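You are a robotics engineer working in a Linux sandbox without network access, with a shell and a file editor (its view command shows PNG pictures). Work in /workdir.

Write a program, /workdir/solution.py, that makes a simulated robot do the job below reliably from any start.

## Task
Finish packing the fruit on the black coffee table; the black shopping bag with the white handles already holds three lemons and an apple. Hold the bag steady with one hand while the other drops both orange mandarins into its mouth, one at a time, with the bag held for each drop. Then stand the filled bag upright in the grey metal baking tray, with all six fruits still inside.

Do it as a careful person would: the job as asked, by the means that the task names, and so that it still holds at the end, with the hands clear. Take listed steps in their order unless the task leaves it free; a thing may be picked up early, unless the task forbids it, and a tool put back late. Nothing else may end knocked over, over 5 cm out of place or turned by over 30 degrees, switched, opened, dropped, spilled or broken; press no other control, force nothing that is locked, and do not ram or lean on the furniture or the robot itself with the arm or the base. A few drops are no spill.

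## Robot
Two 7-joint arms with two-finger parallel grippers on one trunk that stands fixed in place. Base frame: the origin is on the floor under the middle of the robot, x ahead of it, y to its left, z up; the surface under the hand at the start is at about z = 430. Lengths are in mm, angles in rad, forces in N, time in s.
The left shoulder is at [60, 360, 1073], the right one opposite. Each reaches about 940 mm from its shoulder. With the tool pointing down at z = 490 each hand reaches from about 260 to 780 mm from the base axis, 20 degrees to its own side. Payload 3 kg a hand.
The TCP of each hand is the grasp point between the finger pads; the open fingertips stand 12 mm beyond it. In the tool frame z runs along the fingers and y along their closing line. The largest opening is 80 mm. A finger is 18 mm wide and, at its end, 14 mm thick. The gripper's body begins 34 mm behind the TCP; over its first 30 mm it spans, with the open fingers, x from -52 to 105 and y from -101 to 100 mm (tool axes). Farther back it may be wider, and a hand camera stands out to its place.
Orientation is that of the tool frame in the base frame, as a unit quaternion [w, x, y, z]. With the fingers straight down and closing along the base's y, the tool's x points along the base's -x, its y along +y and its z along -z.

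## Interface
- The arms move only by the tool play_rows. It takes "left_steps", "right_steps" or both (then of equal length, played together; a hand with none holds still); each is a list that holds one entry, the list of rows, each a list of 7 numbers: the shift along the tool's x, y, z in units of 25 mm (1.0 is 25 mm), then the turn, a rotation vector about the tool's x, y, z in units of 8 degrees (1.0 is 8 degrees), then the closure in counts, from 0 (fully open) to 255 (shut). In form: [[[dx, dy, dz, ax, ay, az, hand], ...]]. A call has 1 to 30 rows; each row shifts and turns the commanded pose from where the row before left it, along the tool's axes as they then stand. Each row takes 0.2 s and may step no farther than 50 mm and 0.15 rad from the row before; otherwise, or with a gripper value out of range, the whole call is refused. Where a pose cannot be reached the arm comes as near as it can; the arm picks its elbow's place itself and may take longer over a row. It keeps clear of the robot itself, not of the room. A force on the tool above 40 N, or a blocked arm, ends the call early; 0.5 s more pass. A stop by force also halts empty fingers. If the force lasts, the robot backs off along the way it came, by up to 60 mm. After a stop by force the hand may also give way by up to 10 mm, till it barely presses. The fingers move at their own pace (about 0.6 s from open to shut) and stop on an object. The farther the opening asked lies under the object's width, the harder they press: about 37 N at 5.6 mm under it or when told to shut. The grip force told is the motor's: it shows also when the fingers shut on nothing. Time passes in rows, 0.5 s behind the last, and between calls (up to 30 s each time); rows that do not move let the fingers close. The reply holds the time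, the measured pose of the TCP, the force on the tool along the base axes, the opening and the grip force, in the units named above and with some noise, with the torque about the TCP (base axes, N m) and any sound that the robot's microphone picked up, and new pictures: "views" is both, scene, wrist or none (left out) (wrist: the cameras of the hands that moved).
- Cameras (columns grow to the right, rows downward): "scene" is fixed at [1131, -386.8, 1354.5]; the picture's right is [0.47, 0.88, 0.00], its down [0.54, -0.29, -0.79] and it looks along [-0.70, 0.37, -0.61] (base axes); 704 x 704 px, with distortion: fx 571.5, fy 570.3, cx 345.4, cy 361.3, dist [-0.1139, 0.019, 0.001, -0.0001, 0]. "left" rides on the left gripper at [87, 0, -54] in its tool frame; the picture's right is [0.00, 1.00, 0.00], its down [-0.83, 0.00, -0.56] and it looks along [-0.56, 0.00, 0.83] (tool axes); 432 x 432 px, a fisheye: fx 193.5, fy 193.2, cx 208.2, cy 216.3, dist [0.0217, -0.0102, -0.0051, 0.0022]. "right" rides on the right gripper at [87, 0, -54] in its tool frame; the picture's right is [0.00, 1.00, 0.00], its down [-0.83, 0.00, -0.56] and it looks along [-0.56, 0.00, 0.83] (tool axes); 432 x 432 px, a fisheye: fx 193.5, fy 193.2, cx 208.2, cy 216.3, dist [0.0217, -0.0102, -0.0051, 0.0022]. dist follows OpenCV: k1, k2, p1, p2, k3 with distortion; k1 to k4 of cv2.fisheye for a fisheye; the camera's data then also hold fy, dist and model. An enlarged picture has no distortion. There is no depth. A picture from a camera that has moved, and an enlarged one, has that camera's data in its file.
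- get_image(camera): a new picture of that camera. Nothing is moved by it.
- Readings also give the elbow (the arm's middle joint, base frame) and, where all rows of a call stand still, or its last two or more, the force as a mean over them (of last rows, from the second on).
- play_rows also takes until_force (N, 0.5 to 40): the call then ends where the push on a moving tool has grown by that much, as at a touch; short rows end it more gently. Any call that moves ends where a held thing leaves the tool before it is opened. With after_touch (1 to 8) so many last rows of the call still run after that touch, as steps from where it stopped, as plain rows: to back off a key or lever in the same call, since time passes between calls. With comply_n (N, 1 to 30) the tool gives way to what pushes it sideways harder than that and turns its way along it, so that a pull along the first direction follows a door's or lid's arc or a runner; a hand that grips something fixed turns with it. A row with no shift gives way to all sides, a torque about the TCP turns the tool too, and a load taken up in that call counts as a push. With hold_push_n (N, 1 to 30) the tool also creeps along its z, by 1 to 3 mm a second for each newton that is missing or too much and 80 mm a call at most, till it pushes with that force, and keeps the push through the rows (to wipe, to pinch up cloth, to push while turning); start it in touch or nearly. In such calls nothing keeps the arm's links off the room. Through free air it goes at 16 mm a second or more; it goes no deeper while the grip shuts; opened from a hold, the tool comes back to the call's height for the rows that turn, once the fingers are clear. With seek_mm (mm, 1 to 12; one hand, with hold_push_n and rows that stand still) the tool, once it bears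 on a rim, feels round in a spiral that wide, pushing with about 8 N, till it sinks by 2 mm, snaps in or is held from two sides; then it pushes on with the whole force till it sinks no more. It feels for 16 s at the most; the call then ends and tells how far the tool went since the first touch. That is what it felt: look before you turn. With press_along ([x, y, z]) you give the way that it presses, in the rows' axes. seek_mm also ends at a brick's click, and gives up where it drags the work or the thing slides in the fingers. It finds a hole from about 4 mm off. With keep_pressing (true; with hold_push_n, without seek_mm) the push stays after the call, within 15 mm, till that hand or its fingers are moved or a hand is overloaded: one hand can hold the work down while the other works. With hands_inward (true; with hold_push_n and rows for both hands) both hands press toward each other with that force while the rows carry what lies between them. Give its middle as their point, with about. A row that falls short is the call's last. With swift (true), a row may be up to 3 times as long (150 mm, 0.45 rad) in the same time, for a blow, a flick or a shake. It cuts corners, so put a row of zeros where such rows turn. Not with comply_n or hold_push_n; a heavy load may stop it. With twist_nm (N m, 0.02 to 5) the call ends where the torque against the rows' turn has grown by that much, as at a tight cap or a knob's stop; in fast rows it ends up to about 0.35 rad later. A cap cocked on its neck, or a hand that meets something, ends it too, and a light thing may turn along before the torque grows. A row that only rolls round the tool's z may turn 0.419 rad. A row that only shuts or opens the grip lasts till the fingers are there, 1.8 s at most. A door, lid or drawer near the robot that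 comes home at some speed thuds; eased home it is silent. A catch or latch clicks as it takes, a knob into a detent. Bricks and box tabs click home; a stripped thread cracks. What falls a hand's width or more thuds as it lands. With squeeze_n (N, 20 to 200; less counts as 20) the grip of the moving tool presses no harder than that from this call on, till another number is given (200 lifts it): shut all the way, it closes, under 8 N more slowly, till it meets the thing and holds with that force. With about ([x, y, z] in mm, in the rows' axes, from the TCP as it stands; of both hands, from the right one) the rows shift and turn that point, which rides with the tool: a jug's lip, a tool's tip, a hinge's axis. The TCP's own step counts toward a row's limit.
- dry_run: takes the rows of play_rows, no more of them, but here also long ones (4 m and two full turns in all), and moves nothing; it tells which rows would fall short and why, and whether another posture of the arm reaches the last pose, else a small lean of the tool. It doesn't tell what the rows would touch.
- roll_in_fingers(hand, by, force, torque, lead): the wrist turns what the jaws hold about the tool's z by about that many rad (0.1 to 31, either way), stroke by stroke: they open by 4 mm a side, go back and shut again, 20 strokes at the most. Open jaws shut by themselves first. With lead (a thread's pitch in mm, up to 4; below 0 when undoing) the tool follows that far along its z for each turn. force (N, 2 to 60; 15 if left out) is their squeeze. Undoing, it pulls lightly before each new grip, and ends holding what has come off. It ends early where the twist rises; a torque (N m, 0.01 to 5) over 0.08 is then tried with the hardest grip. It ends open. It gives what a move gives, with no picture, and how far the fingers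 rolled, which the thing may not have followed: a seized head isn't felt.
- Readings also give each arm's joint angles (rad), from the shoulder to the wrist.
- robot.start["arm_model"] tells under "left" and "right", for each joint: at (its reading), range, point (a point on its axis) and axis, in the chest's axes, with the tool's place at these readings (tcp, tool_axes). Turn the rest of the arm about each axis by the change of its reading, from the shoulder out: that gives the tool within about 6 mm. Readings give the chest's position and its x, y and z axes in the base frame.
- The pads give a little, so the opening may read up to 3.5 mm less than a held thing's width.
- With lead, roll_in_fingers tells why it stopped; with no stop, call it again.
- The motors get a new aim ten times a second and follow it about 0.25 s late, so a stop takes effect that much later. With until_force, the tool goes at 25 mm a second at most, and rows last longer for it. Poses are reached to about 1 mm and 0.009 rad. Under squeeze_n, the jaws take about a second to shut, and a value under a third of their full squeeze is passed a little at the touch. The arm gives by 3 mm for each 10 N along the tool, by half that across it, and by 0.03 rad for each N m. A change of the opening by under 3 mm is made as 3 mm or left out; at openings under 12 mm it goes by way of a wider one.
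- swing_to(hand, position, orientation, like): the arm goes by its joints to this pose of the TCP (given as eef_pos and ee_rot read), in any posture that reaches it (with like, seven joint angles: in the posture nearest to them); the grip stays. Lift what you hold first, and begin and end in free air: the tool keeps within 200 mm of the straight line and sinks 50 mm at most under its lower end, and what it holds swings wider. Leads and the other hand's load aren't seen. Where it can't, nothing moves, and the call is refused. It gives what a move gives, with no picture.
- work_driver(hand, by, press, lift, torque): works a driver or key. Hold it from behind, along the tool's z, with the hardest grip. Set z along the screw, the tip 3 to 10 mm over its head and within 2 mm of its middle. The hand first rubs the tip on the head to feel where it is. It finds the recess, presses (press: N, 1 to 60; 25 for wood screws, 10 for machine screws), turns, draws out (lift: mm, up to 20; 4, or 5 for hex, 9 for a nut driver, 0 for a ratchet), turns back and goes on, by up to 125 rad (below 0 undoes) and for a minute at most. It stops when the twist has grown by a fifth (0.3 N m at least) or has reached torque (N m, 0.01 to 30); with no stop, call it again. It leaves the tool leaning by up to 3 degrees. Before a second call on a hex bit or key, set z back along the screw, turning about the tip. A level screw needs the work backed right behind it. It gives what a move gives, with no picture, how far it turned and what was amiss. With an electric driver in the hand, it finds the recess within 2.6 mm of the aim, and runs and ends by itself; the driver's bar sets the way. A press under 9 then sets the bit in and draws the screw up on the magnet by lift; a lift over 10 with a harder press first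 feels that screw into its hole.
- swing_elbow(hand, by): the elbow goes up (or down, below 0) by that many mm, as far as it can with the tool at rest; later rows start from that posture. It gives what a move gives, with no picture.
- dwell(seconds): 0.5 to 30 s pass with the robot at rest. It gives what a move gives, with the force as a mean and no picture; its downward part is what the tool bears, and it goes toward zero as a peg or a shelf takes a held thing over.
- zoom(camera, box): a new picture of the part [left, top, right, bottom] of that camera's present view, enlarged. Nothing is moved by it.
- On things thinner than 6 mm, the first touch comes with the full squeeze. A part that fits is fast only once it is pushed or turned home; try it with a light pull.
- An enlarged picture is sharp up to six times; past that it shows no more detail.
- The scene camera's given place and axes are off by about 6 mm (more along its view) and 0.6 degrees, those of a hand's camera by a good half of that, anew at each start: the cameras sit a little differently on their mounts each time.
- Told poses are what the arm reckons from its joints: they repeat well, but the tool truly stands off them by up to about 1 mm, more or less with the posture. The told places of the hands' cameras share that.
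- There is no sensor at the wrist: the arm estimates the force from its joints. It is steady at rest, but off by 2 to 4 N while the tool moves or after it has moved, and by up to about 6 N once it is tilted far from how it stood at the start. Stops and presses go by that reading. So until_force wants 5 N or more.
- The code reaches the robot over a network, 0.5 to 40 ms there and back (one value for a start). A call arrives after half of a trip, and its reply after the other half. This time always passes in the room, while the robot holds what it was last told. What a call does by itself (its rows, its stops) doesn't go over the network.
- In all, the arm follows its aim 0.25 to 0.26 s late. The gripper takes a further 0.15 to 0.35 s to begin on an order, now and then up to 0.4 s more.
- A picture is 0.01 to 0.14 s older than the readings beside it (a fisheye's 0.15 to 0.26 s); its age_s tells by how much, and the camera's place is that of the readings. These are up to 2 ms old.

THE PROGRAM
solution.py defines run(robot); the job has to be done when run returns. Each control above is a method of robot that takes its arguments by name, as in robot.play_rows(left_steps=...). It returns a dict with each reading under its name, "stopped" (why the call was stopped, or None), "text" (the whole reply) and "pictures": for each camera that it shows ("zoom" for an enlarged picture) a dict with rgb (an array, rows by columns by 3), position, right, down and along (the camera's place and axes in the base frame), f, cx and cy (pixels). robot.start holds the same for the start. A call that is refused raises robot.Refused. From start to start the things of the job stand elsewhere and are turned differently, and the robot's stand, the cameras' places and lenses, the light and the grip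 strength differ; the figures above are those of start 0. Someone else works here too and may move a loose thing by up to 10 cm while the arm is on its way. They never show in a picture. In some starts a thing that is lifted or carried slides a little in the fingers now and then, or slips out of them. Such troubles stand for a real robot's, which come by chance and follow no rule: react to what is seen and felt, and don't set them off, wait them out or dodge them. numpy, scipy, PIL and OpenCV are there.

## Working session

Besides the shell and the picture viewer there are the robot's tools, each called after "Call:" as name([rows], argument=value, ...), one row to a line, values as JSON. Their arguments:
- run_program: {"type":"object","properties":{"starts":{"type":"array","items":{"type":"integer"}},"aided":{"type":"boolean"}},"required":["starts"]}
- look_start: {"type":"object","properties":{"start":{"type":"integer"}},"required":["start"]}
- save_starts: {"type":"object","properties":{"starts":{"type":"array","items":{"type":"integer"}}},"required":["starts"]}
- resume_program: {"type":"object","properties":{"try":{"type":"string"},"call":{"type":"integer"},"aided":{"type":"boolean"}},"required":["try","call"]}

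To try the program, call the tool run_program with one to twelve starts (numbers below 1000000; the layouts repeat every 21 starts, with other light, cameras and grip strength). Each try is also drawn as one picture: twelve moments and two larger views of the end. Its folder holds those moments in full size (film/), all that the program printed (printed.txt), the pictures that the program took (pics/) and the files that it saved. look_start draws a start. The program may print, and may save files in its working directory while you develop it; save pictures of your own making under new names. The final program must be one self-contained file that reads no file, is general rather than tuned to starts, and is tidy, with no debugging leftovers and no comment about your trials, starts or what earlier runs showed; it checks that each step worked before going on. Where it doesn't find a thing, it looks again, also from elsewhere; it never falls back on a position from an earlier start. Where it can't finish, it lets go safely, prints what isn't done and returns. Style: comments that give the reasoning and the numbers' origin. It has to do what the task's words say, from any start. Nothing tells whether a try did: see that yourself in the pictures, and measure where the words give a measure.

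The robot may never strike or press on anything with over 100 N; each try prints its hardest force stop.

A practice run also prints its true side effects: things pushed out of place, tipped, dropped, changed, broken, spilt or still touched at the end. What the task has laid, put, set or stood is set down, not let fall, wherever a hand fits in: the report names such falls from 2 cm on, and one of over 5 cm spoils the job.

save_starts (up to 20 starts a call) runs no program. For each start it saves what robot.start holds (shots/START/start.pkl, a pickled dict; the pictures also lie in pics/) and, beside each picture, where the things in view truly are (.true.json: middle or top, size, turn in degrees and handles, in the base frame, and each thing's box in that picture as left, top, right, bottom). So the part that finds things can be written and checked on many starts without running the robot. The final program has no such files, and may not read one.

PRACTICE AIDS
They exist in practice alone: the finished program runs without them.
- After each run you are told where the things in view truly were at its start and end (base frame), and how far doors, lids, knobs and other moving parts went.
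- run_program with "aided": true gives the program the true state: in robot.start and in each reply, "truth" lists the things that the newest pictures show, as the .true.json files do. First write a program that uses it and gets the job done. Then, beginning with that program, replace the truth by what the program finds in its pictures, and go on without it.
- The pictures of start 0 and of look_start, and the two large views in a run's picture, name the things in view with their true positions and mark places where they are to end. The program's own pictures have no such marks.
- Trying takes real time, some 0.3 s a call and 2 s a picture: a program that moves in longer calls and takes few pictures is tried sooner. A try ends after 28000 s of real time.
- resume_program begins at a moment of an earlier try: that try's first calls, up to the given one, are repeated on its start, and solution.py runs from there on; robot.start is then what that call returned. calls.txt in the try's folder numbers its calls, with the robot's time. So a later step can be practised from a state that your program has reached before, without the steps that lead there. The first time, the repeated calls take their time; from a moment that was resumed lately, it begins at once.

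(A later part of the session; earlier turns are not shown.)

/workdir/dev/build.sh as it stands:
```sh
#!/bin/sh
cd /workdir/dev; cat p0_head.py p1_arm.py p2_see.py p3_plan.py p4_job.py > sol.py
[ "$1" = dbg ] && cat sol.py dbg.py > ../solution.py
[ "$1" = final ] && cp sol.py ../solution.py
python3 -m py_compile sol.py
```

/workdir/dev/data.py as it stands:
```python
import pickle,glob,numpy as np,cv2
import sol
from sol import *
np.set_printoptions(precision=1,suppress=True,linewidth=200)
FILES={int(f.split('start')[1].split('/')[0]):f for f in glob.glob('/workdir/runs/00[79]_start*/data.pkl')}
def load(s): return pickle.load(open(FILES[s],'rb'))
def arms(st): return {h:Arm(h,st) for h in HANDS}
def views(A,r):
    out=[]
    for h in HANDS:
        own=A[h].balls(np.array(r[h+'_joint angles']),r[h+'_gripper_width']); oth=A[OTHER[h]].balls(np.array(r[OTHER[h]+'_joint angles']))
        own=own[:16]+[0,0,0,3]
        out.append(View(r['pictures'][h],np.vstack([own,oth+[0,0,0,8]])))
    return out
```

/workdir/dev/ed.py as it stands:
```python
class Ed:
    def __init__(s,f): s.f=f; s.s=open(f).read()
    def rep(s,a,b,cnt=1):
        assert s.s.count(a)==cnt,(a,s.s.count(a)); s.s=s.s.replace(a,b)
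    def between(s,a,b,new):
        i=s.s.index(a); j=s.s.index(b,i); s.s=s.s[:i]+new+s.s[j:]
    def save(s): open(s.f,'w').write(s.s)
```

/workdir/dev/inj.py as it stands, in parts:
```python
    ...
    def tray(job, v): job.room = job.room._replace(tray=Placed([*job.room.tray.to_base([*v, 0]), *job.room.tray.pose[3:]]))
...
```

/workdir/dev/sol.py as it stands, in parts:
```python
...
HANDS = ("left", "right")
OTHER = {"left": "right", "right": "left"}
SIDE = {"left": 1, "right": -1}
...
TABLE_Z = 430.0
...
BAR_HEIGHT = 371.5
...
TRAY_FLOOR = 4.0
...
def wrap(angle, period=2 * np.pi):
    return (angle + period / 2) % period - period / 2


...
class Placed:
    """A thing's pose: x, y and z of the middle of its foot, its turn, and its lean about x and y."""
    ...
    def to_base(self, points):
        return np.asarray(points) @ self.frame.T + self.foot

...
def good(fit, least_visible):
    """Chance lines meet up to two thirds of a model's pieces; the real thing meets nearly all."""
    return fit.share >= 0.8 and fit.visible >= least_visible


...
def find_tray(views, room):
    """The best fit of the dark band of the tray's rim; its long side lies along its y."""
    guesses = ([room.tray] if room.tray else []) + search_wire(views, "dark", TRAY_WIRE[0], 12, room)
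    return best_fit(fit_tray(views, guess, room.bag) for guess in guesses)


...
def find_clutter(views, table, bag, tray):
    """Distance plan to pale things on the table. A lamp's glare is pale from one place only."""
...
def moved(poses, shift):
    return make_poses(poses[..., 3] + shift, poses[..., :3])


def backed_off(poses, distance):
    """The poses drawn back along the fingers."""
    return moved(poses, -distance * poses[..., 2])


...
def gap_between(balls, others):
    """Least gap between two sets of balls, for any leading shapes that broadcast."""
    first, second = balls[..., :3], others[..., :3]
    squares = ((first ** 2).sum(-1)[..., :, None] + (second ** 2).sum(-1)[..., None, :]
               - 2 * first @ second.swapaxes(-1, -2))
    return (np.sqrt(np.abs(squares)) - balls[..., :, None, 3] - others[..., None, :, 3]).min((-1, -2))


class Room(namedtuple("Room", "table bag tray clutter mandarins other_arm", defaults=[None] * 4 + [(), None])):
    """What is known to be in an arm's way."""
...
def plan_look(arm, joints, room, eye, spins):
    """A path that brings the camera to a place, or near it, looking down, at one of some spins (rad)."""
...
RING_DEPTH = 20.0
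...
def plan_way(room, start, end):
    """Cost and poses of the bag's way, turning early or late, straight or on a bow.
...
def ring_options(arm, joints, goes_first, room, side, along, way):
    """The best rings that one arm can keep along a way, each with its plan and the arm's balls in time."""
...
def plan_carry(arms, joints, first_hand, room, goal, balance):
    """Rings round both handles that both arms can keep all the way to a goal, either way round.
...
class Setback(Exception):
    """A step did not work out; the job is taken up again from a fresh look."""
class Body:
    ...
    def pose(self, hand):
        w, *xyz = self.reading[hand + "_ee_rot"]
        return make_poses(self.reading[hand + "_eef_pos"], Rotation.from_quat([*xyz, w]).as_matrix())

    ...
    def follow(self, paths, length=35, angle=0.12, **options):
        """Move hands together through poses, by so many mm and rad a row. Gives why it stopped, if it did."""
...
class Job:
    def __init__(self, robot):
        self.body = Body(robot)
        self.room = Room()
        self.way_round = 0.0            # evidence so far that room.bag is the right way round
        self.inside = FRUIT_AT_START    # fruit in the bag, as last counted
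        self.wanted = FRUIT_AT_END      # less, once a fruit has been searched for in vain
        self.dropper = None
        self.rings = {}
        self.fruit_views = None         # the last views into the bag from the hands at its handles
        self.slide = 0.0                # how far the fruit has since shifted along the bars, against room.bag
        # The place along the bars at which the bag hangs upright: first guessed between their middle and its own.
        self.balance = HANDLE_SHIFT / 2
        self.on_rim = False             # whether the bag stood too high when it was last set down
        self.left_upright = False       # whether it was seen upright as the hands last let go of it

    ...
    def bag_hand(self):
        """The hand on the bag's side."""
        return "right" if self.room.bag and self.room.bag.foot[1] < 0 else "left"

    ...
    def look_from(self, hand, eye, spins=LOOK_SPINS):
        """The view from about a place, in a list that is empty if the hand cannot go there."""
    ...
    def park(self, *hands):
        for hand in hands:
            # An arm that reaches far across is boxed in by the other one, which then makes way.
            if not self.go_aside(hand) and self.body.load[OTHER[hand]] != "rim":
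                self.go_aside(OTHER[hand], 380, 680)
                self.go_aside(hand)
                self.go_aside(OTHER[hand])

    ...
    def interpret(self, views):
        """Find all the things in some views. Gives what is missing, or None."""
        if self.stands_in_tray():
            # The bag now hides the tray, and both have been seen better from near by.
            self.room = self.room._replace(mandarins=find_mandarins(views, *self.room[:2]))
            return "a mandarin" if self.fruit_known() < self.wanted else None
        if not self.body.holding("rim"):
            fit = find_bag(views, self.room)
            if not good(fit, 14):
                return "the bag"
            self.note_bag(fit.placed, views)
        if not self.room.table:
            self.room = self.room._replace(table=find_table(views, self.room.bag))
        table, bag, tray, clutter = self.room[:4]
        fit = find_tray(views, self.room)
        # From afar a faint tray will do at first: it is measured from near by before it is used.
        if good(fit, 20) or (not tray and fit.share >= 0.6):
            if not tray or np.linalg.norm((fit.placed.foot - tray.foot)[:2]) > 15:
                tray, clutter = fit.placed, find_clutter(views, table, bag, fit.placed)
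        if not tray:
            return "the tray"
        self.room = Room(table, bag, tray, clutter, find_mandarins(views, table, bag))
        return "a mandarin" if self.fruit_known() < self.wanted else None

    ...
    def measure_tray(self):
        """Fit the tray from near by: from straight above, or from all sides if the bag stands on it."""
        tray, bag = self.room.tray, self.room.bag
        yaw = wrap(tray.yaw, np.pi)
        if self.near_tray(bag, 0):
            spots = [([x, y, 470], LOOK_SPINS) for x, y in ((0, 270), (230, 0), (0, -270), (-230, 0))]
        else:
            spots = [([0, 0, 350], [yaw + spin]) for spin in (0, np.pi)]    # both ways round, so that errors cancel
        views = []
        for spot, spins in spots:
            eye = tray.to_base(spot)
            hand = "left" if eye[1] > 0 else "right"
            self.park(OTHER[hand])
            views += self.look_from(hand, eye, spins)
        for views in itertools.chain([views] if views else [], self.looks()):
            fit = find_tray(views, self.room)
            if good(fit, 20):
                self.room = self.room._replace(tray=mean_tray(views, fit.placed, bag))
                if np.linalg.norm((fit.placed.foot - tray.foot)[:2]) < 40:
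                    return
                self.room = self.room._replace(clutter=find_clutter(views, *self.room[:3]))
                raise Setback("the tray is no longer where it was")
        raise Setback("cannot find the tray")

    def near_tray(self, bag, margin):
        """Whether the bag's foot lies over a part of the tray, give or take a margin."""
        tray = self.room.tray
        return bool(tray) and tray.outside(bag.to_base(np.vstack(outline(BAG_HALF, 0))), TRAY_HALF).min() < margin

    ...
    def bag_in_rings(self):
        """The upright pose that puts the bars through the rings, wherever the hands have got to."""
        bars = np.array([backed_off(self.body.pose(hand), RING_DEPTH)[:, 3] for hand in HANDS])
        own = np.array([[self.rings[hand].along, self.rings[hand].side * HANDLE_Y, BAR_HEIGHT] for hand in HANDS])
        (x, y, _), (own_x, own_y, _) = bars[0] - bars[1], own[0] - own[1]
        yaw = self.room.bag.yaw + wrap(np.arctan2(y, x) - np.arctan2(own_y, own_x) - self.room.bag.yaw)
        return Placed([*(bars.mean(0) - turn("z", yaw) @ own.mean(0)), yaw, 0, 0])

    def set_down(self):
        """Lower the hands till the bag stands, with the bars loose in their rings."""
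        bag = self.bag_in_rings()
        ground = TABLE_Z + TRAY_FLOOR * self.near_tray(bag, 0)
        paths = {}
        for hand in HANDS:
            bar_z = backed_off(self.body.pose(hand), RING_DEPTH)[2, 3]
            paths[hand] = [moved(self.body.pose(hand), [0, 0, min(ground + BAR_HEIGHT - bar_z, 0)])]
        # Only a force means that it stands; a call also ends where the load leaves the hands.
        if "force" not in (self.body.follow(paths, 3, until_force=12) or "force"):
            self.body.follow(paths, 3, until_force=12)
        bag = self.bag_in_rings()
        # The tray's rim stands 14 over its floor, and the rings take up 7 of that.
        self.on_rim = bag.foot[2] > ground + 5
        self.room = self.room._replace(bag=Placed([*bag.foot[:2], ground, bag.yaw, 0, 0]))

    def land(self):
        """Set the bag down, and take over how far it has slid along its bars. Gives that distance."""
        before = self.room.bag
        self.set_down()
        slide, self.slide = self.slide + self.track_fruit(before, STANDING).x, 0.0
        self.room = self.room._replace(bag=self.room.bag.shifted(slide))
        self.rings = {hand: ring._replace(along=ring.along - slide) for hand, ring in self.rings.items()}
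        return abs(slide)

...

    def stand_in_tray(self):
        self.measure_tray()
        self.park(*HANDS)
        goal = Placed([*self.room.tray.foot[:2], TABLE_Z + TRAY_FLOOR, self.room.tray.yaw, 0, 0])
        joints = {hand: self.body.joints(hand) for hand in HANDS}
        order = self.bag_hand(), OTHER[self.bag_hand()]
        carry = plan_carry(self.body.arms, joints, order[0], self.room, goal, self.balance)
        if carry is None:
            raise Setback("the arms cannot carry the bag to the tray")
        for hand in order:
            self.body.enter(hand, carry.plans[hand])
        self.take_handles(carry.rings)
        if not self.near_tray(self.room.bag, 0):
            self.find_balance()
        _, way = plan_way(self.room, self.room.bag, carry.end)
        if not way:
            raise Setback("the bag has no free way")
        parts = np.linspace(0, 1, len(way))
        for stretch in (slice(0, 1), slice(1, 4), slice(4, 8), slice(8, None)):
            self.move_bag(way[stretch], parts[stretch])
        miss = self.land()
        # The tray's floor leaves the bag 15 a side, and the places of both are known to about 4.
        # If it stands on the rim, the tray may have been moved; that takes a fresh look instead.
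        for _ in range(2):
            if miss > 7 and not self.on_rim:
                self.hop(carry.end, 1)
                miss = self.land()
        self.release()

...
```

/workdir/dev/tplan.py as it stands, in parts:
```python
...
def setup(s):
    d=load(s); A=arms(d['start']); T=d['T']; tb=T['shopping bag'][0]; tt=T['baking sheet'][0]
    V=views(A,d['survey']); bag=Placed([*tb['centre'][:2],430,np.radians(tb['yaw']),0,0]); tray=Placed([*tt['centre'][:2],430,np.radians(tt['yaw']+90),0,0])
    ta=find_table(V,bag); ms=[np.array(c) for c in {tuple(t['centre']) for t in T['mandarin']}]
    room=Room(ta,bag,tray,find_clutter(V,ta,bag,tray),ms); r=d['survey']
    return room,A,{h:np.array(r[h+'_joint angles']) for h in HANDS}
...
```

```bash
cd /workdir/dev && cat tplan.py | head -30; cat > t57.py <<'E'
from tplan import *
room,A,Q=setup(17); room=room._replace(mandarins=[])
Q={h:plan_look(A[h],Q[h],Room(),np.array([520,290*SIDE[h],1100.]),[0.]).top for h in HANDS}
home=room.bag
R=room._replace(bag=Placed([515.7,-351.9,434,np.radians(100.6),0,0]),tray=Placed([520.9,-359.2,430,np.radians(-76.6),0,0]))
for goal in (Placed([*R.tray.foot[:2],434,R.tray.yaw,0,0]),home):
  for bal in (-10,4.5,15):
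    c=plan_carry(A,Q,'right',R,goal,bal); print(bal,c and ('%.1f'%c.cost,[np.array(c.rings[h]).astype(int).tolist() for h in HANDS]))
goal=Placed([*R.tray.foot[:2],434,np.radians(103.4),0,0]); _,way=plan_way(R,R.bag,goal)
for ls in (1,-1):
  for st in (0,-24,24):
    o=[ring_options(A[h],Q[h],h=='right',R,ls*SIDE[h],4.5+st*SIDE[h],[*way,goal]) for h in HANDS]
    print(ls,st,[len(x) for x in o],[x and round(x[0][0].cost,1) for x in o], o[0] and o[1] and max(gap_between(a[2],b[2]).min() for a in o[0] for b in o[1]))
E
python3 t57.py
```

```text
from data import *
import time,sys
def desc(p):
    g=p[-1]; return 'z%s x%s'%((g[:,2]*57).round()[:2],(g[:2,0]).round(1))
def qs(q): return np.array2string(q,precision=1)
def setup(s):
    d=load(s); A=arms(d['start']); T=d['T']; tb=T['shopping bag'][0]; tt=T['baking sheet'][0]
    V=views(A,d['survey']); bag=Placed([*tb['centre'][:2],430,np.radians(tb['yaw']),0,0]); tray=Placed([*tt['centre'][:2],430,np.radians(tt['yaw']+90),0,0])
    ta=find_table(V,bag); ms=[np.array(c) for c in {tuple(t['centre']) for t in T['mandarin']}]
    room=Room(ta,bag,tray,find_clutter(V,ta,bag,tray),ms); r=d['survey']
    return room,A,{h:np.array(r[h+'_joint angles']) for h in HANDS}
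if __name__=='__main__':
  for s in map(int,sys.argv[1:]):
    room,A,Q=setup(s); ho='left' if room.bag.foot[1]>0 else 'right'; dr=OTHER[ho]; print('---',s); t0=time.time()
    def show(name,h,p):
        if p is None: print(' ',name,'NONE'); return
        print(' ',name,'%.1f'%p.cost,p.path[-1][:,3].round(),desc(p.path),qs(p.bottom),'gap %.0f'%room._replace(mandarins=[]).clearance(A[h].balls(p.bottom)))
    hp=plan_hold(A[ho],Q[ho],room._replace(other_arm=A[dr].balls(Q[dr]))); rh=room._replace(other_arm=A[ho].balls(hp.bottom))
    for i,m in enumerate(room.mandarins):
        p=plan_pick(A[dr],Q[dr],rh,m)
        if p is None or p.cost>2.5: show('pick',dr,p); show('  other',ho,plan_pick(A[ho],Q[ho],room._replace(other_arm=A[dr].balls(Q[dr])),m))
        p=plan_drop(A[dr],p.top if p else Q[dr],rh,2*i-1)
        if p is None or p.cost>2.5: show('drop',dr,p)
    t=time.time(); c=plan_carry(A,Q,room._replace(mandarins=[]),Placed([*room.tray.foot[:2],434,room.tray.yaw,0,0]))
    if c: print('  carry %.1f'%c.cost,np.array(plan_carry.info),desc(c.plans['left'].path),'|',desc(c.plans['right'].path),'%.1fs %.1fs'%(t-t0,time.time()-t))
    else: print('  carry NONE')
-10 ('13.9', [[1, -10, 0, 30, 18, 15, 18], [-1, -10, 1, 15, 0, 15, 0]])
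4.5 None
15 None
-10 None
4.5 ('11.2', [[1, 4, 1, 30, 18, 0, 9], [-1, 4, 0, 15, 0, 30, 0]])
15 ('22.6', [[-1, 39, 1, -30, 18, 45, 0], [1, -9, 0, -15, 0, 0, 0]])
1 0 [50, 50] [np.float64(4.4), np.float64(1.7)] -10.651821300406894
1 -24 [0, 50] [[], np.float64(1.7)] []
1 24 [50, 50] [np.float64(2.5), np.float64(1.6)] 0.30648041561056516
-1 0 [0, 50] [[], np.float64(4.5)] []
-1 -24 [0, 50] [[], np.float64(4.7)] []
-1 24 [0, 50] [[], np.float64(4.3)] []
```

```bash
cd /workdir/dev && cat > e57.py <<'E'
from ed import Ed
e=Ed('p4_job.py')
e.rep('''        self.on_rim = False ''','''        self.home = None                # where the bag stood before it was carried
        self.returns = 0                # how often it has been taken back there
        self.on_rim = False ''')
e.between('''        fit = find_tray(views, self.room)
        # From afar''','''        if not tray:
            return "the tray"''','''        if not self.near_tray(bag, 0):      # under the bag too little of it shows
            fit = find_tray(views, self.room)
            # From afar a faint tray will do at first: it is measured from near by before it is used.
            found = good(fit, 20) or (not tray and fit.share >= 0.6)
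            if found and (not tray or np.linalg.norm((fit.placed.foot - tray.foot)[:2]) > 15):
                tray, clutter = fit.placed, find_clutter(views, table, bag, fit.placed)
''')
e.between('''        """Fit the tray from near by: from''','''        for views in itertools.chain''','''        """Fit the tray from straight above, with the camera both ways round so that its errors cancel."""
        tray, bag = self.room.tray, self.room.bag
        hand = "left" if tray.foot[1] > 0 else "right"
        self.park(OTHER[hand])
        views = []
        for spin in wrap(tray.yaw, np.pi) + np.array([0, np.pi]):
            views += self.look_from(hand, tray.to_base([0, 0, 350]), [spin])
''')
e.between('''        bag = self.bag_in_rings()
        ground =''','''    def land(self):''','''        ground = TABLE_Z + TRAY_FLOOR * self.near_tray(self.bag_in_rings(), 0)
        goals = {}
        for hand in HANDS:
            bar_z = backed_off(self.body.pose(hand), RING_DEPTH)[2, 3]
            goals[hand] = moved(self.body.pose(hand), [0, 0, min(ground + BAR_HEIGHT - bar_z, 0)])
        # A call also ends where the load leaves a hand, or where one of them meets a force. The other one
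        # has to go on then: a bar that still hangs in it would stay hooked on the opened finger.
        going = HANDS
        for _ in range(3):
            stopped = going and self.body.follow({hand: [goals[hand]] for hand in going}, 3, until_force=12)
            going = [hand for hand in going if stopped and not ("force" in stopped and f"{hand} hand" in stopped)]
        # The tray's rim stands 14 over its floor, and the rings take up 7 of that.
        self.on_rim = any(self.body.pose(hand)[2, 3] > goals[hand][2, 3] + 5 for hand in HANDS)
        bag = self.bag_in_rings()
        self.room = self.room._replace(bag=Placed([*bag.foot[:2], ground, bag.yaw, 0, 0]))

''')
e.between('''    def stand_in_tray(self):''','''        for hand in order:''','''    def stand_in_tray(self):
        if not self.near_tray(self.room.bag, 0):
            self.home = self.room.bag
            self.measure_tray()
        goals = [Placed([*self.room.tray.foot[:2], TABLE_Z + TRAY_FLOOR, self.room.tray.yaw, 0, 0])]
        if self.near_tray(self.room.bag, 0) and self.home and self.returns < 2:
            # It has not come to stand right, and it hides the tray, which may have been moved.
            # So it goes back, and the tray is measured anew.
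            goals.insert(0, self.home)
            self.returns += 1
        self.carry(goals)

    def carry(self, goals):
        """Take the bag by both handles to the first of some goals that the arms can manage."""
        self.park(*HANDS)
        joints = {hand: self.body.joints(hand) for hand in HANDS}
        order = self.bag_hand(), OTHER[self.bag_hand()]
        carries = (plan_carry(self.body.arms, joints, order[0], self.room, goal, self.balance) for goal in goals)
        carry = next(filter(None, carries), None)
        if carry is None:
            raise Setback("the arms cannot carry the bag to the tray")
''')
e.save()
E
python3 e57.py && ./build.sh && sed -n '/def measure_tray/,/def near_tray/p;/def stand_in_tray/,/def look_into/p' p4_job.py; cat sol.py dbg.py inj.py > ../solution.py
```

```text
    def measure_tray(self):
        """Fit the tray from straight above, with the camera both ways round so that its errors cancel."""
        tray, bag = self.room.tray, self.room.bag
        hand = "left" if tray.foot[1] > 0 else "right"
        self.park(OTHER[hand])
        views = []
        for spin in wrap(tray.yaw, np.pi) + np.array([0, np.pi]):
            views += self.look_from(hand, tray.to_base([0, 0, 350]), [spin])
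        for views in itertools.chain([views] if views else [], self.looks()):
            fit = find_tray(views, self.room)
            if good(fit, 20):
                self.room = self.room._replace(tray=mean_tray(views, fit.placed, bag))
                if np.linalg.norm((fit.placed.foot - tray.foot)[:2]) < 40:
                    return
                self.room = self.room._replace(clutter=find_clutter(views, *self.room[:3]))
                raise Setback("the tray is no longer where it was")
        raise Setback("cannot find the tray")

    def near_tray(self, bag, margin):
    def stand_in_tray(self):
        if not self.near_tray(self.room.bag, 0):
            self.home = self.room.bag
            self.measure_tray()
        goals = [Placed([*self.room.tray.foot[:2], TABLE_Z + TRAY_FLOOR, self.room.tray.yaw, 0, 0])]
        if self.near_tray(self.room.bag, 0) and self.home and self.returns < 2:
            # It has not come to stand right, and it hides the tray, which may have been moved.
            # So it goes back, and the tray is measured anew.
            goals.insert(0, self.home)
            self.returns += 1
        self.carry(goals)

    def carry(self, goals):
        """Take the bag by both handles to the first of some goals that the arms can manage."""
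        self.park(*HANDS)
        joints = {hand: self.body.joints(hand) for hand in HANDS}
        order = self.bag_hand(), OTHER[self.bag_hand()]
        carries = (plan_carry(self.body.arms, joints, order[0], self.room, goal, self.balance) for goal in goals)
        carry = next(filter(None, carries), None)
        if carry is None:
            raise Setback("the arms cannot carry the bag to the tray")
        for hand in order:
            self.body.enter(hand, carry.plans[hand])
        self.take_handles(carry.rings)
        if not self.near_tray(self.room.bag, 0):
            self.find_balance()
        _, way = plan_way(self.room, self.room.bag, carry.end)
        if not way:
            raise Setback("the bag has no free way")
        parts = np.linspace(0, 1, len(way))
        for stretch in (slice(0, 1), slice(1, 4), slice(4, 8), slice(8, None)):
            self.move_bag(way[stretch], parts[stretch])
        miss = self.land()
        # The tray's floor leaves the bag 15 a side, and the places of both are known to about 4.
        # If it stands on the rim, the tray may have been moved; that takes a fresh look instead.
        for _ in range(2):
            if miss > 7 and not self.on_rim:
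                self.hop(carry.end, 1)
                miss = self.land()
        self.release()

    def look_into_bag(self, views):
```

Call:
run_program(starts=[17,7,8,3], aided=true)

```text
start 17: the program ran to its end; ended at 308 s after 191 calls; force stops 0; side effects: none; picture: runs/027_start17/film.png
truly, at the start (base frame, mm): shopping bag middle [395.0, 180.0, 619.0], turned 0.0 degrees; mandarin middle [588.0, 19.0, 454.0], turned -173.0 degrees; mandarin middle [353.0, -29.0, 454.0], turned -109.0 degrees; baking sheet middle [529.0, -365.0, 439.0], turned 15.0 degrees
truly, at the end (base frame, mm): shopping bag middle [519.0, -346.0, 631.0], turned 102.0 degrees; mandarin middle [542.0, -315.0, 471.0], turned 139.0 degrees; mandarin middle [473.0, -330.0, 475.0], turned 163.0 degrees; baking sheet middle [529.0, -365.0, 439.0], turned 15.0 degrees
Setback: it found no way there; nothing moved
INJECT tray (-35, 0)
Setback: it found no way there; nothing moved
Setback: it found no way there; nothing moved
Setback: it found no way there; nothing moved
Setback: the arms cannot carry the bag to the tray
Setback: the arms cannot carry the bag to the tray
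Setback: the arms cannot carry the bag to the tray
Setback: the arms cannot carry the bag to the tray
Setback: the arms cannot carry the bag to the tray
Setback: the arms cannot carry the bag to the tray
Not done: the bag has not been seen to stand upright in the tray.

start 7: the program ran to its end; ended at 371 s after 238 calls; force stops 0; side effects: none; picture: runs/027_start7/film.png
truly, at the start (base frame, mm): shopping bag middle [440.0, 314.0, 619.0], turned 0.0 degrees; mandarin middle [598.0, 227.0, 454.0], turned -176.0 degrees; mandarin middle [385.0, 116.0, 454.0], turned -153.0 degrees; baking sheet middle [578.0, -284.0, 439.0], turned -82.0 degrees
truly, at the end (base frame, mm): shopping bag middle [573.0, -284.0, 623.0], turned 9.0 degrees; mandarin middle [635.0, -250.0, 466.0], turned 178.0 degrees; mandarin middle [596.0, -301.0, 462.0], turned 24.0 degrees; baking sheet middle [578.0, -284.0, 439.0], turned -82.0 degrees
INJECT tray (32, 20)
Done: the bag stands in the tray with all its fruit.

start 8: the program ran to its end; ended at 409 s after 265 calls; force stops 0; side effects: none; picture: runs/027_start8/film.png
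truly, at the start (base frame, mm): shopping bag middle [691.0, -280.0, 619.0], turned 180.0 degrees; mandarin middle [522.0, -185.0, 454.0], turned 140.0 degrees; mandarin middle [605.0, -89.0, 454.0], turned 91.0 degrees; baking sheet middle [587.0, 251.0, 439.0], turned -84.0 degrees
truly, at the end (base frame, mm): shopping bag middle [596.0, 256.0, 623.0], turned -177.0 degrees; mandarin middle [569.0, 273.0, 462.0], turned 63.0 degrees; mandarin middle [661.0, 252.0, 462.0], turned 134.0 degrees; baking sheet middle [587.0, 251.0, 439.0], turned -83.0 degrees
INJECT ring left
Setback: left the tool
Done: the bag stands in the tray with all its fruit.

start 3: the program ran to its end; ended at 323 s after 227 calls; force stops 0; side effects: none; picture: runs/027_start3/film.png
truly, at the start (base frame, mm): shopping bag middle [491.0, 180.0, 619.0], turned 0.0 degrees; mandarin middle [585.0, -31.0, 454.0], turned -10.0 degrees; mandarin middle [348.0, -38.0, 454.0], turned -66.0 degrees; baking sheet middle [541.0, -260.0, 439.0], turned 90.0 degrees
truly, at the end (base frame, mm): shopping bag middle [543.0, -260.0, 623.0], turned -1.0 degrees; mandarin middle [482.0, -293.0, 466.0], turned 130.0 degrees; mandarin middle [474.0, -230.0, 467.0], turned 67.0 degrees; baking sheet middle [541.0, -261.0, 439.0], turned 90.0 degrees
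INJECT mand (45, -30)
Setback: the mandarin is no longer where it was
INJECT tray (40, 0)
Done: the bag stands in the tray with all its fruit.
```

```bash
cd /workdir/dev && ls && cat build.sh && wc -l p*.py && ls ../runs | tail -8
```

```text
__pycache__
a.txt
b.txt
base.py
build.sh
cam.py
data.py
dbg.py
e1.py
e2.py
e50.py
e51.py
e52.py
e53.py
e54.py
e55.py
e56.py
e57.py
ed.py
f.sh
fits_bag.pkl
fits_tray.pkl
fits_tray0.1.pkl
fits_tray0.3.pkl
inj.py
lay.py
lg.sh
m0.png
m1.png
m2.png
m3.png
mont.py
moved.py
o1.txt
o2.txt
old
p0_head.py
p1_arm.py
p2_see.py
p3_plan.py
p4_job.py
sets.py
sol.py
summ.py
t1.py
t10.py
t11.py
t12.py
t13.py
t14.py
t15.py
t16.py
t17.py
t18.py
t19.py
t2.py
t20.py
t21.py
t22.py
t23.py
t24.py
t25.py
t26.py
t27.py
t28.py
t29.py
t3.py
t30.py
t31.py
t32.py
t33.py
t34.py
t35.py
t36.py
t37.py
t38.py
t39.py
t4.py
t40.py
t41.py
t42.py
t43.py
t44.py
t45.py
t46.py
t47.py
t48.py
t49.py
t5.py
t50.py
t51.py
t52.py
t53.py
t54.py
t55.py
t56.py
t57.py
t6.py
t7.py
t8.py
t9.py
tcrop.py
tov.py
tov2.py
tplan.py
tplan2.py
tplan3.py
tplan4.py
tplan5.py
tplan6.py
tsee.py
tv.py
v.png
v1.png
#!/bin/sh
cd /workdir/dev; cat p0_head.py p1_arm.py p2_see.py p3_plan.py p4_job.py > sol.py
[ "$1" = dbg ] && cat sol.py dbg.py > ../solution.py
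[ "$1" = final ] && cp sol.py ../solution.py
python3 -m py_compile sol.py
   63 p0_head.py
  113 p1_arm.py
  379 p2_see.py
  347 p3_plan.py
  663 p4_job.py
 1565 total
026_start17
026_start24
026_start7
026_start8
027_start17
027_start3
027_start7
027_start8
```

```bash
cd /workdir/dev && cat p0_head.py p1_arm.py
```

```text
"""Drop two mandarins into a held shopping bag, then stand the bag in the baking tray.

Lengths are in mm and forces in N; angles are in rad, except in tables and where "deg" says so.
"""
import itertools
from collections import namedtuple
from functools import partial

import cv2
import numpy as np
from scipy.optimize import least_squares
from scipy.spatial.transform import Rotation

HANDS = ("left", "right")
OTHER = {"left": "right", "right": "left"}
SIDE = {"left": 1, "right": -1}

# Sizes of the things, as measured. Only their places are unknown.
TABLE_Z = 430.0
TABLE_HALF = np.array([275.0, 494.0])
CLUTTER_HEIGHT = 135.0          # the tissue box, the tallest other thing on the table
FRUIT_AT_START, FRUIT_AT_END = 4, 6     # in the bag, by the task's words
FRUIT_RADIUS = 30.0
FRUIT_Z = TABLE_Z + 24          # middle of a mandarin, which is 48 high
BAG_HALF = np.array([100.0, 128.0])
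BAG_HEIGHT = 301.0
WALL_X = 98.0                   # middle of a long wall, which is 3 thick
HANDLE_Y = 128.0                # the two arches stand on the bag's short walls
HANDLE_RADIUS = 7.0
HANDLE_SHIFT = 9.0              # both arches sit this far off the bag's middle, along their bar
BAR_HEIGHT = 371.5
# Middle line of half an arch: distance along the bar, height over the bag's foot.
ARCH = [(78, 304), (72, 322), (67, 343), (59, 363), (42, 371), (21, BAR_HEIGHT)]
TRAY_RIM = np.array([119.0, 163.5])     # half sizes of the dark band that the tray's rim shows
TRAY_RIM_HEIGHT = 13.0
TRAY_HALF = np.array([125.0, 170.0])
TRAY_FLOOR = 4.0
TRAY_HEIGHT = 18.0


def unit(vectors):
    return vectors / (np.linalg.norm(vectors, axis=-1, keepdims=True) + 1e-9)


def turn(axis, angle):
    """Rotation matrix about a base axis; an array of angles gives a stack of them."""
    vectors = np.multiply.outer(angle, np.eye(3)["xyz".index(axis)])
    return rotation(vectors)


def rotation(vectors):
    """Rotation matrices of rotation vectors, for any leading shape."""
    vectors = np.asarray(vectors, float)
    return Rotation.from_rotvec(vectors.reshape(-1, 3)).as_matrix().reshape(vectors.shape + (3,))


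def rotation_vector(matrices):
    return Rotation.from_matrix(matrices.reshape(-1, 3, 3)).as_rotvec().reshape(matrices.shape[:-1])


def wrap(angle, period=2 * np.pi):
    return (angle + period / 2) % period - period / 2


# ---------------------------------------------------------------- the arms

DOWN = np.diag([-1.0, 1.0, -1.0])       # fingers down, closing along the base's y

CAMERA_AT = np.array([87.0, 0.0, -54.0])
# The hand as balls (x, y, z, radius) in the tool frame, from the given sizes of palm and camera.
HAND_BALLS = np.array(
    [(0, y, z, 33) for y in (-74, -37, 0, 37, 74) for z in (-64, -88)]
    + [(-36, 0, -58, 22), (*CAMERA_AT, 24), (55, 0, -72, 22)]
    + [(0, y, -125, 32) for y in (-62, 62)]
    + [(0, 0, z, 56) for z in (-135, -185, -235)], float)


def finger_balls(opening):
    """Both fingers as balls, tips first; they thicken towards the palm."""
    return np.array([(0, side * (opening / 2 + out), z, radius)
                     for out, z, radius in ((7, 3, 11), (10, -13, 12), (18, -30, 15))
                     for side in (-1, 1)], float)


class Arm:
    """Kinematics of one arm from the robot's own model, for many postures at once."""

    def __init__(self, hand, start):
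        model = start["arm_model"][hand]
        chest, chest_axes = np.array(start["chest position"]), np.array(start["chest axes"])
        self.rest = np.array(model["at"], float)
        self.limits = np.array(model["range"], float)
        self.points = np.array(model["point"], float) @ chest_axes + chest
        self.axes = unit(np.array(model["axis"], float) @ chest_axes)
        self.tcp = np.array(model["tcp"], float) @ chest_axes + chest
        self.tool = (np.array(model["tool_axes"], float) @ chest_axes).T
        shoulder, upper, elbow, wrist = self.points[1:5]
        self.shoulder = shoulder
        fore = self.axes[4] * np.sign(self.axes[4] @ (wrist - elbow))
        side = -SIDE[hand] * self.axes[5]
        # (link, middle, radius): the links are about 125 thick, and the forearm bows towards the other arm.
        balls = [(2, shoulder + (upper - shoulder) * part, 68) for part in (0.1, 0.5, 0.85)]
        balls += [(3, elbow + self.axes[3] * out, 62) for out in (-45, 45)]
        balls += [(4, wrist - fore * back + side * out, radius) for back, out, radius in
                  ((310, 0, 62), (230, 0, 62), (160, 50, 52), (85, 85, 42), (0, 78, 55), (0, 0, 58))]
        self.ball_link = [ball[0] for ball in balls]
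        self.ball_rest = np.array([ball[1] for ball in balls])
        self.ball_radius = np.array([ball[2] for ball in balls], float)
        self.failed_postures = []       # those that led to a setback; plans shun them, so as not to repeat it

    def links(self, joints):
        """Rotation and shift of each link against the rest posture, from the shoulder out."""
        turns = rotation((joints - self.rest)[..., None] * self.axes)
        frame, shift = np.eye(3), np.zeros(3)
        frames, shifts = [], []
        for index, point in enumerate(self.points):
            turned = frame @ turns[..., index, :, :]
            shift = shift + frame @ point - turned @ point
            frame = turned
            frames.append(frame)
            shifts.append(shift)
        return np.stack(frames, -3), np.stack(shifts, -2)

    def balls(self, joints, opening=80.0):
        """The whole arm as balls (x, y, z, radius); the six of the fingers come first."""
        frames, shifts = self.links(joints)
        hand = np.vstack([finger_balls(opening), HAND_BALLS])
        link = [6] * len(hand) + self.ball_link
        rest = np.vstack([hand[:, :3] @ self.tool.T + self.tcp, self.ball_rest])
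        middles = np.einsum("...bij,bj->...bi", frames[..., link, :, :], rest) + shifts[..., link, :]
        radii = np.broadcast_to(np.r_[hand[:, 3], self.ball_radius], middles.shape[:-1])
        return np.concatenate([middles, radii[..., None]], -1)

    def step(self, joints, poses):
        """One least-squares step towards the poses, and the miss (mm) from before that step.

        The arm's own control takes the smallest joint change too, so this foretells its elbow.
        """
        frames, shifts = self.links(joints)
        points = np.einsum("nbij,bj->nbi", frames, self.points) + shifts
        axes = np.einsum("nbij,bj->nbi", frames, self.axes)
        tcp = frames[:, 6] @ self.tcp + shifts[:, 6]
        twist = rotation_vector(poses[..., :3] @ (frames[:, 6] @ self.tool).transpose(0, 2, 1))
        error = np.hstack([(poses[..., 3] - tcp) / 1000, twist])
        columns = np.concatenate([np.cross(axes, tcp[:, None] - points) / 1000, axes], -1)
        # A joint that would run into its limit stops there, and the others make up for it.
        change, moving = np.zeros_like(joints), np.ones(joints.shape, bool)
        for _ in range(2):
            rest = error - np.einsum("nb,nbi->ni", change * ~moving, columns)
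            free = columns * moving[..., None]
            normal = free.transpose(0, 2, 1) @ free + 2e-5 * np.eye(6)
            wish = (free @ np.linalg.solve(normal, rest[..., None]))[..., 0]
            wish = wish / np.maximum(np.abs(wish).max(1, keepdims=True) / 0.5, 1) + change * ~moving
            change = np.clip(joints + wish, *self.limits.T) - joints
            moving &= np.abs(change - wish) < 1e-9
            if moving.all():
                break
        return joints + change, 1000 * np.linalg.norm(error, axis=1)

    def solve(self, poses, swivel):
        """Elbow-up postures for the poses, begun with the upper arm rolled by `swivel`, and misses."""
        way = poses[..., 3] - self.shoulder
        joints = np.tile([0, 0, 0, 1.7, 0, 0.5, 0.0], (len(poses), 1))
        joints[:, 0] = np.arctan2(way[:, 1], way[:, 0]) * self.axes[0, 2]
        joints[:, 1] = 0.3 - way[:, 2] / 550
        joints[:, 2] = swivel
        # The last joint gets the whole spin at once, the way round that lies within its range.
        tool = self.links(joints)[0][:, 6] @ self.tool
        left_over = tool.transpose(0, 2, 1) @ poses[..., :3]
        spin = np.arctan2(left_over[:, 1, 0] - left_over[:, 0, 1], left_over[:, 0, 0] + left_over[:, 1, 1])
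        middle = self.limits[6].mean()
        joints[:, 6] = middle + wrap(spin * np.sign(self.axes[6] @ self.tool[:, 2]) - middle)
        for _ in range(9):
            joints, miss = self.step(joints, poses)
        return joints, miss
```

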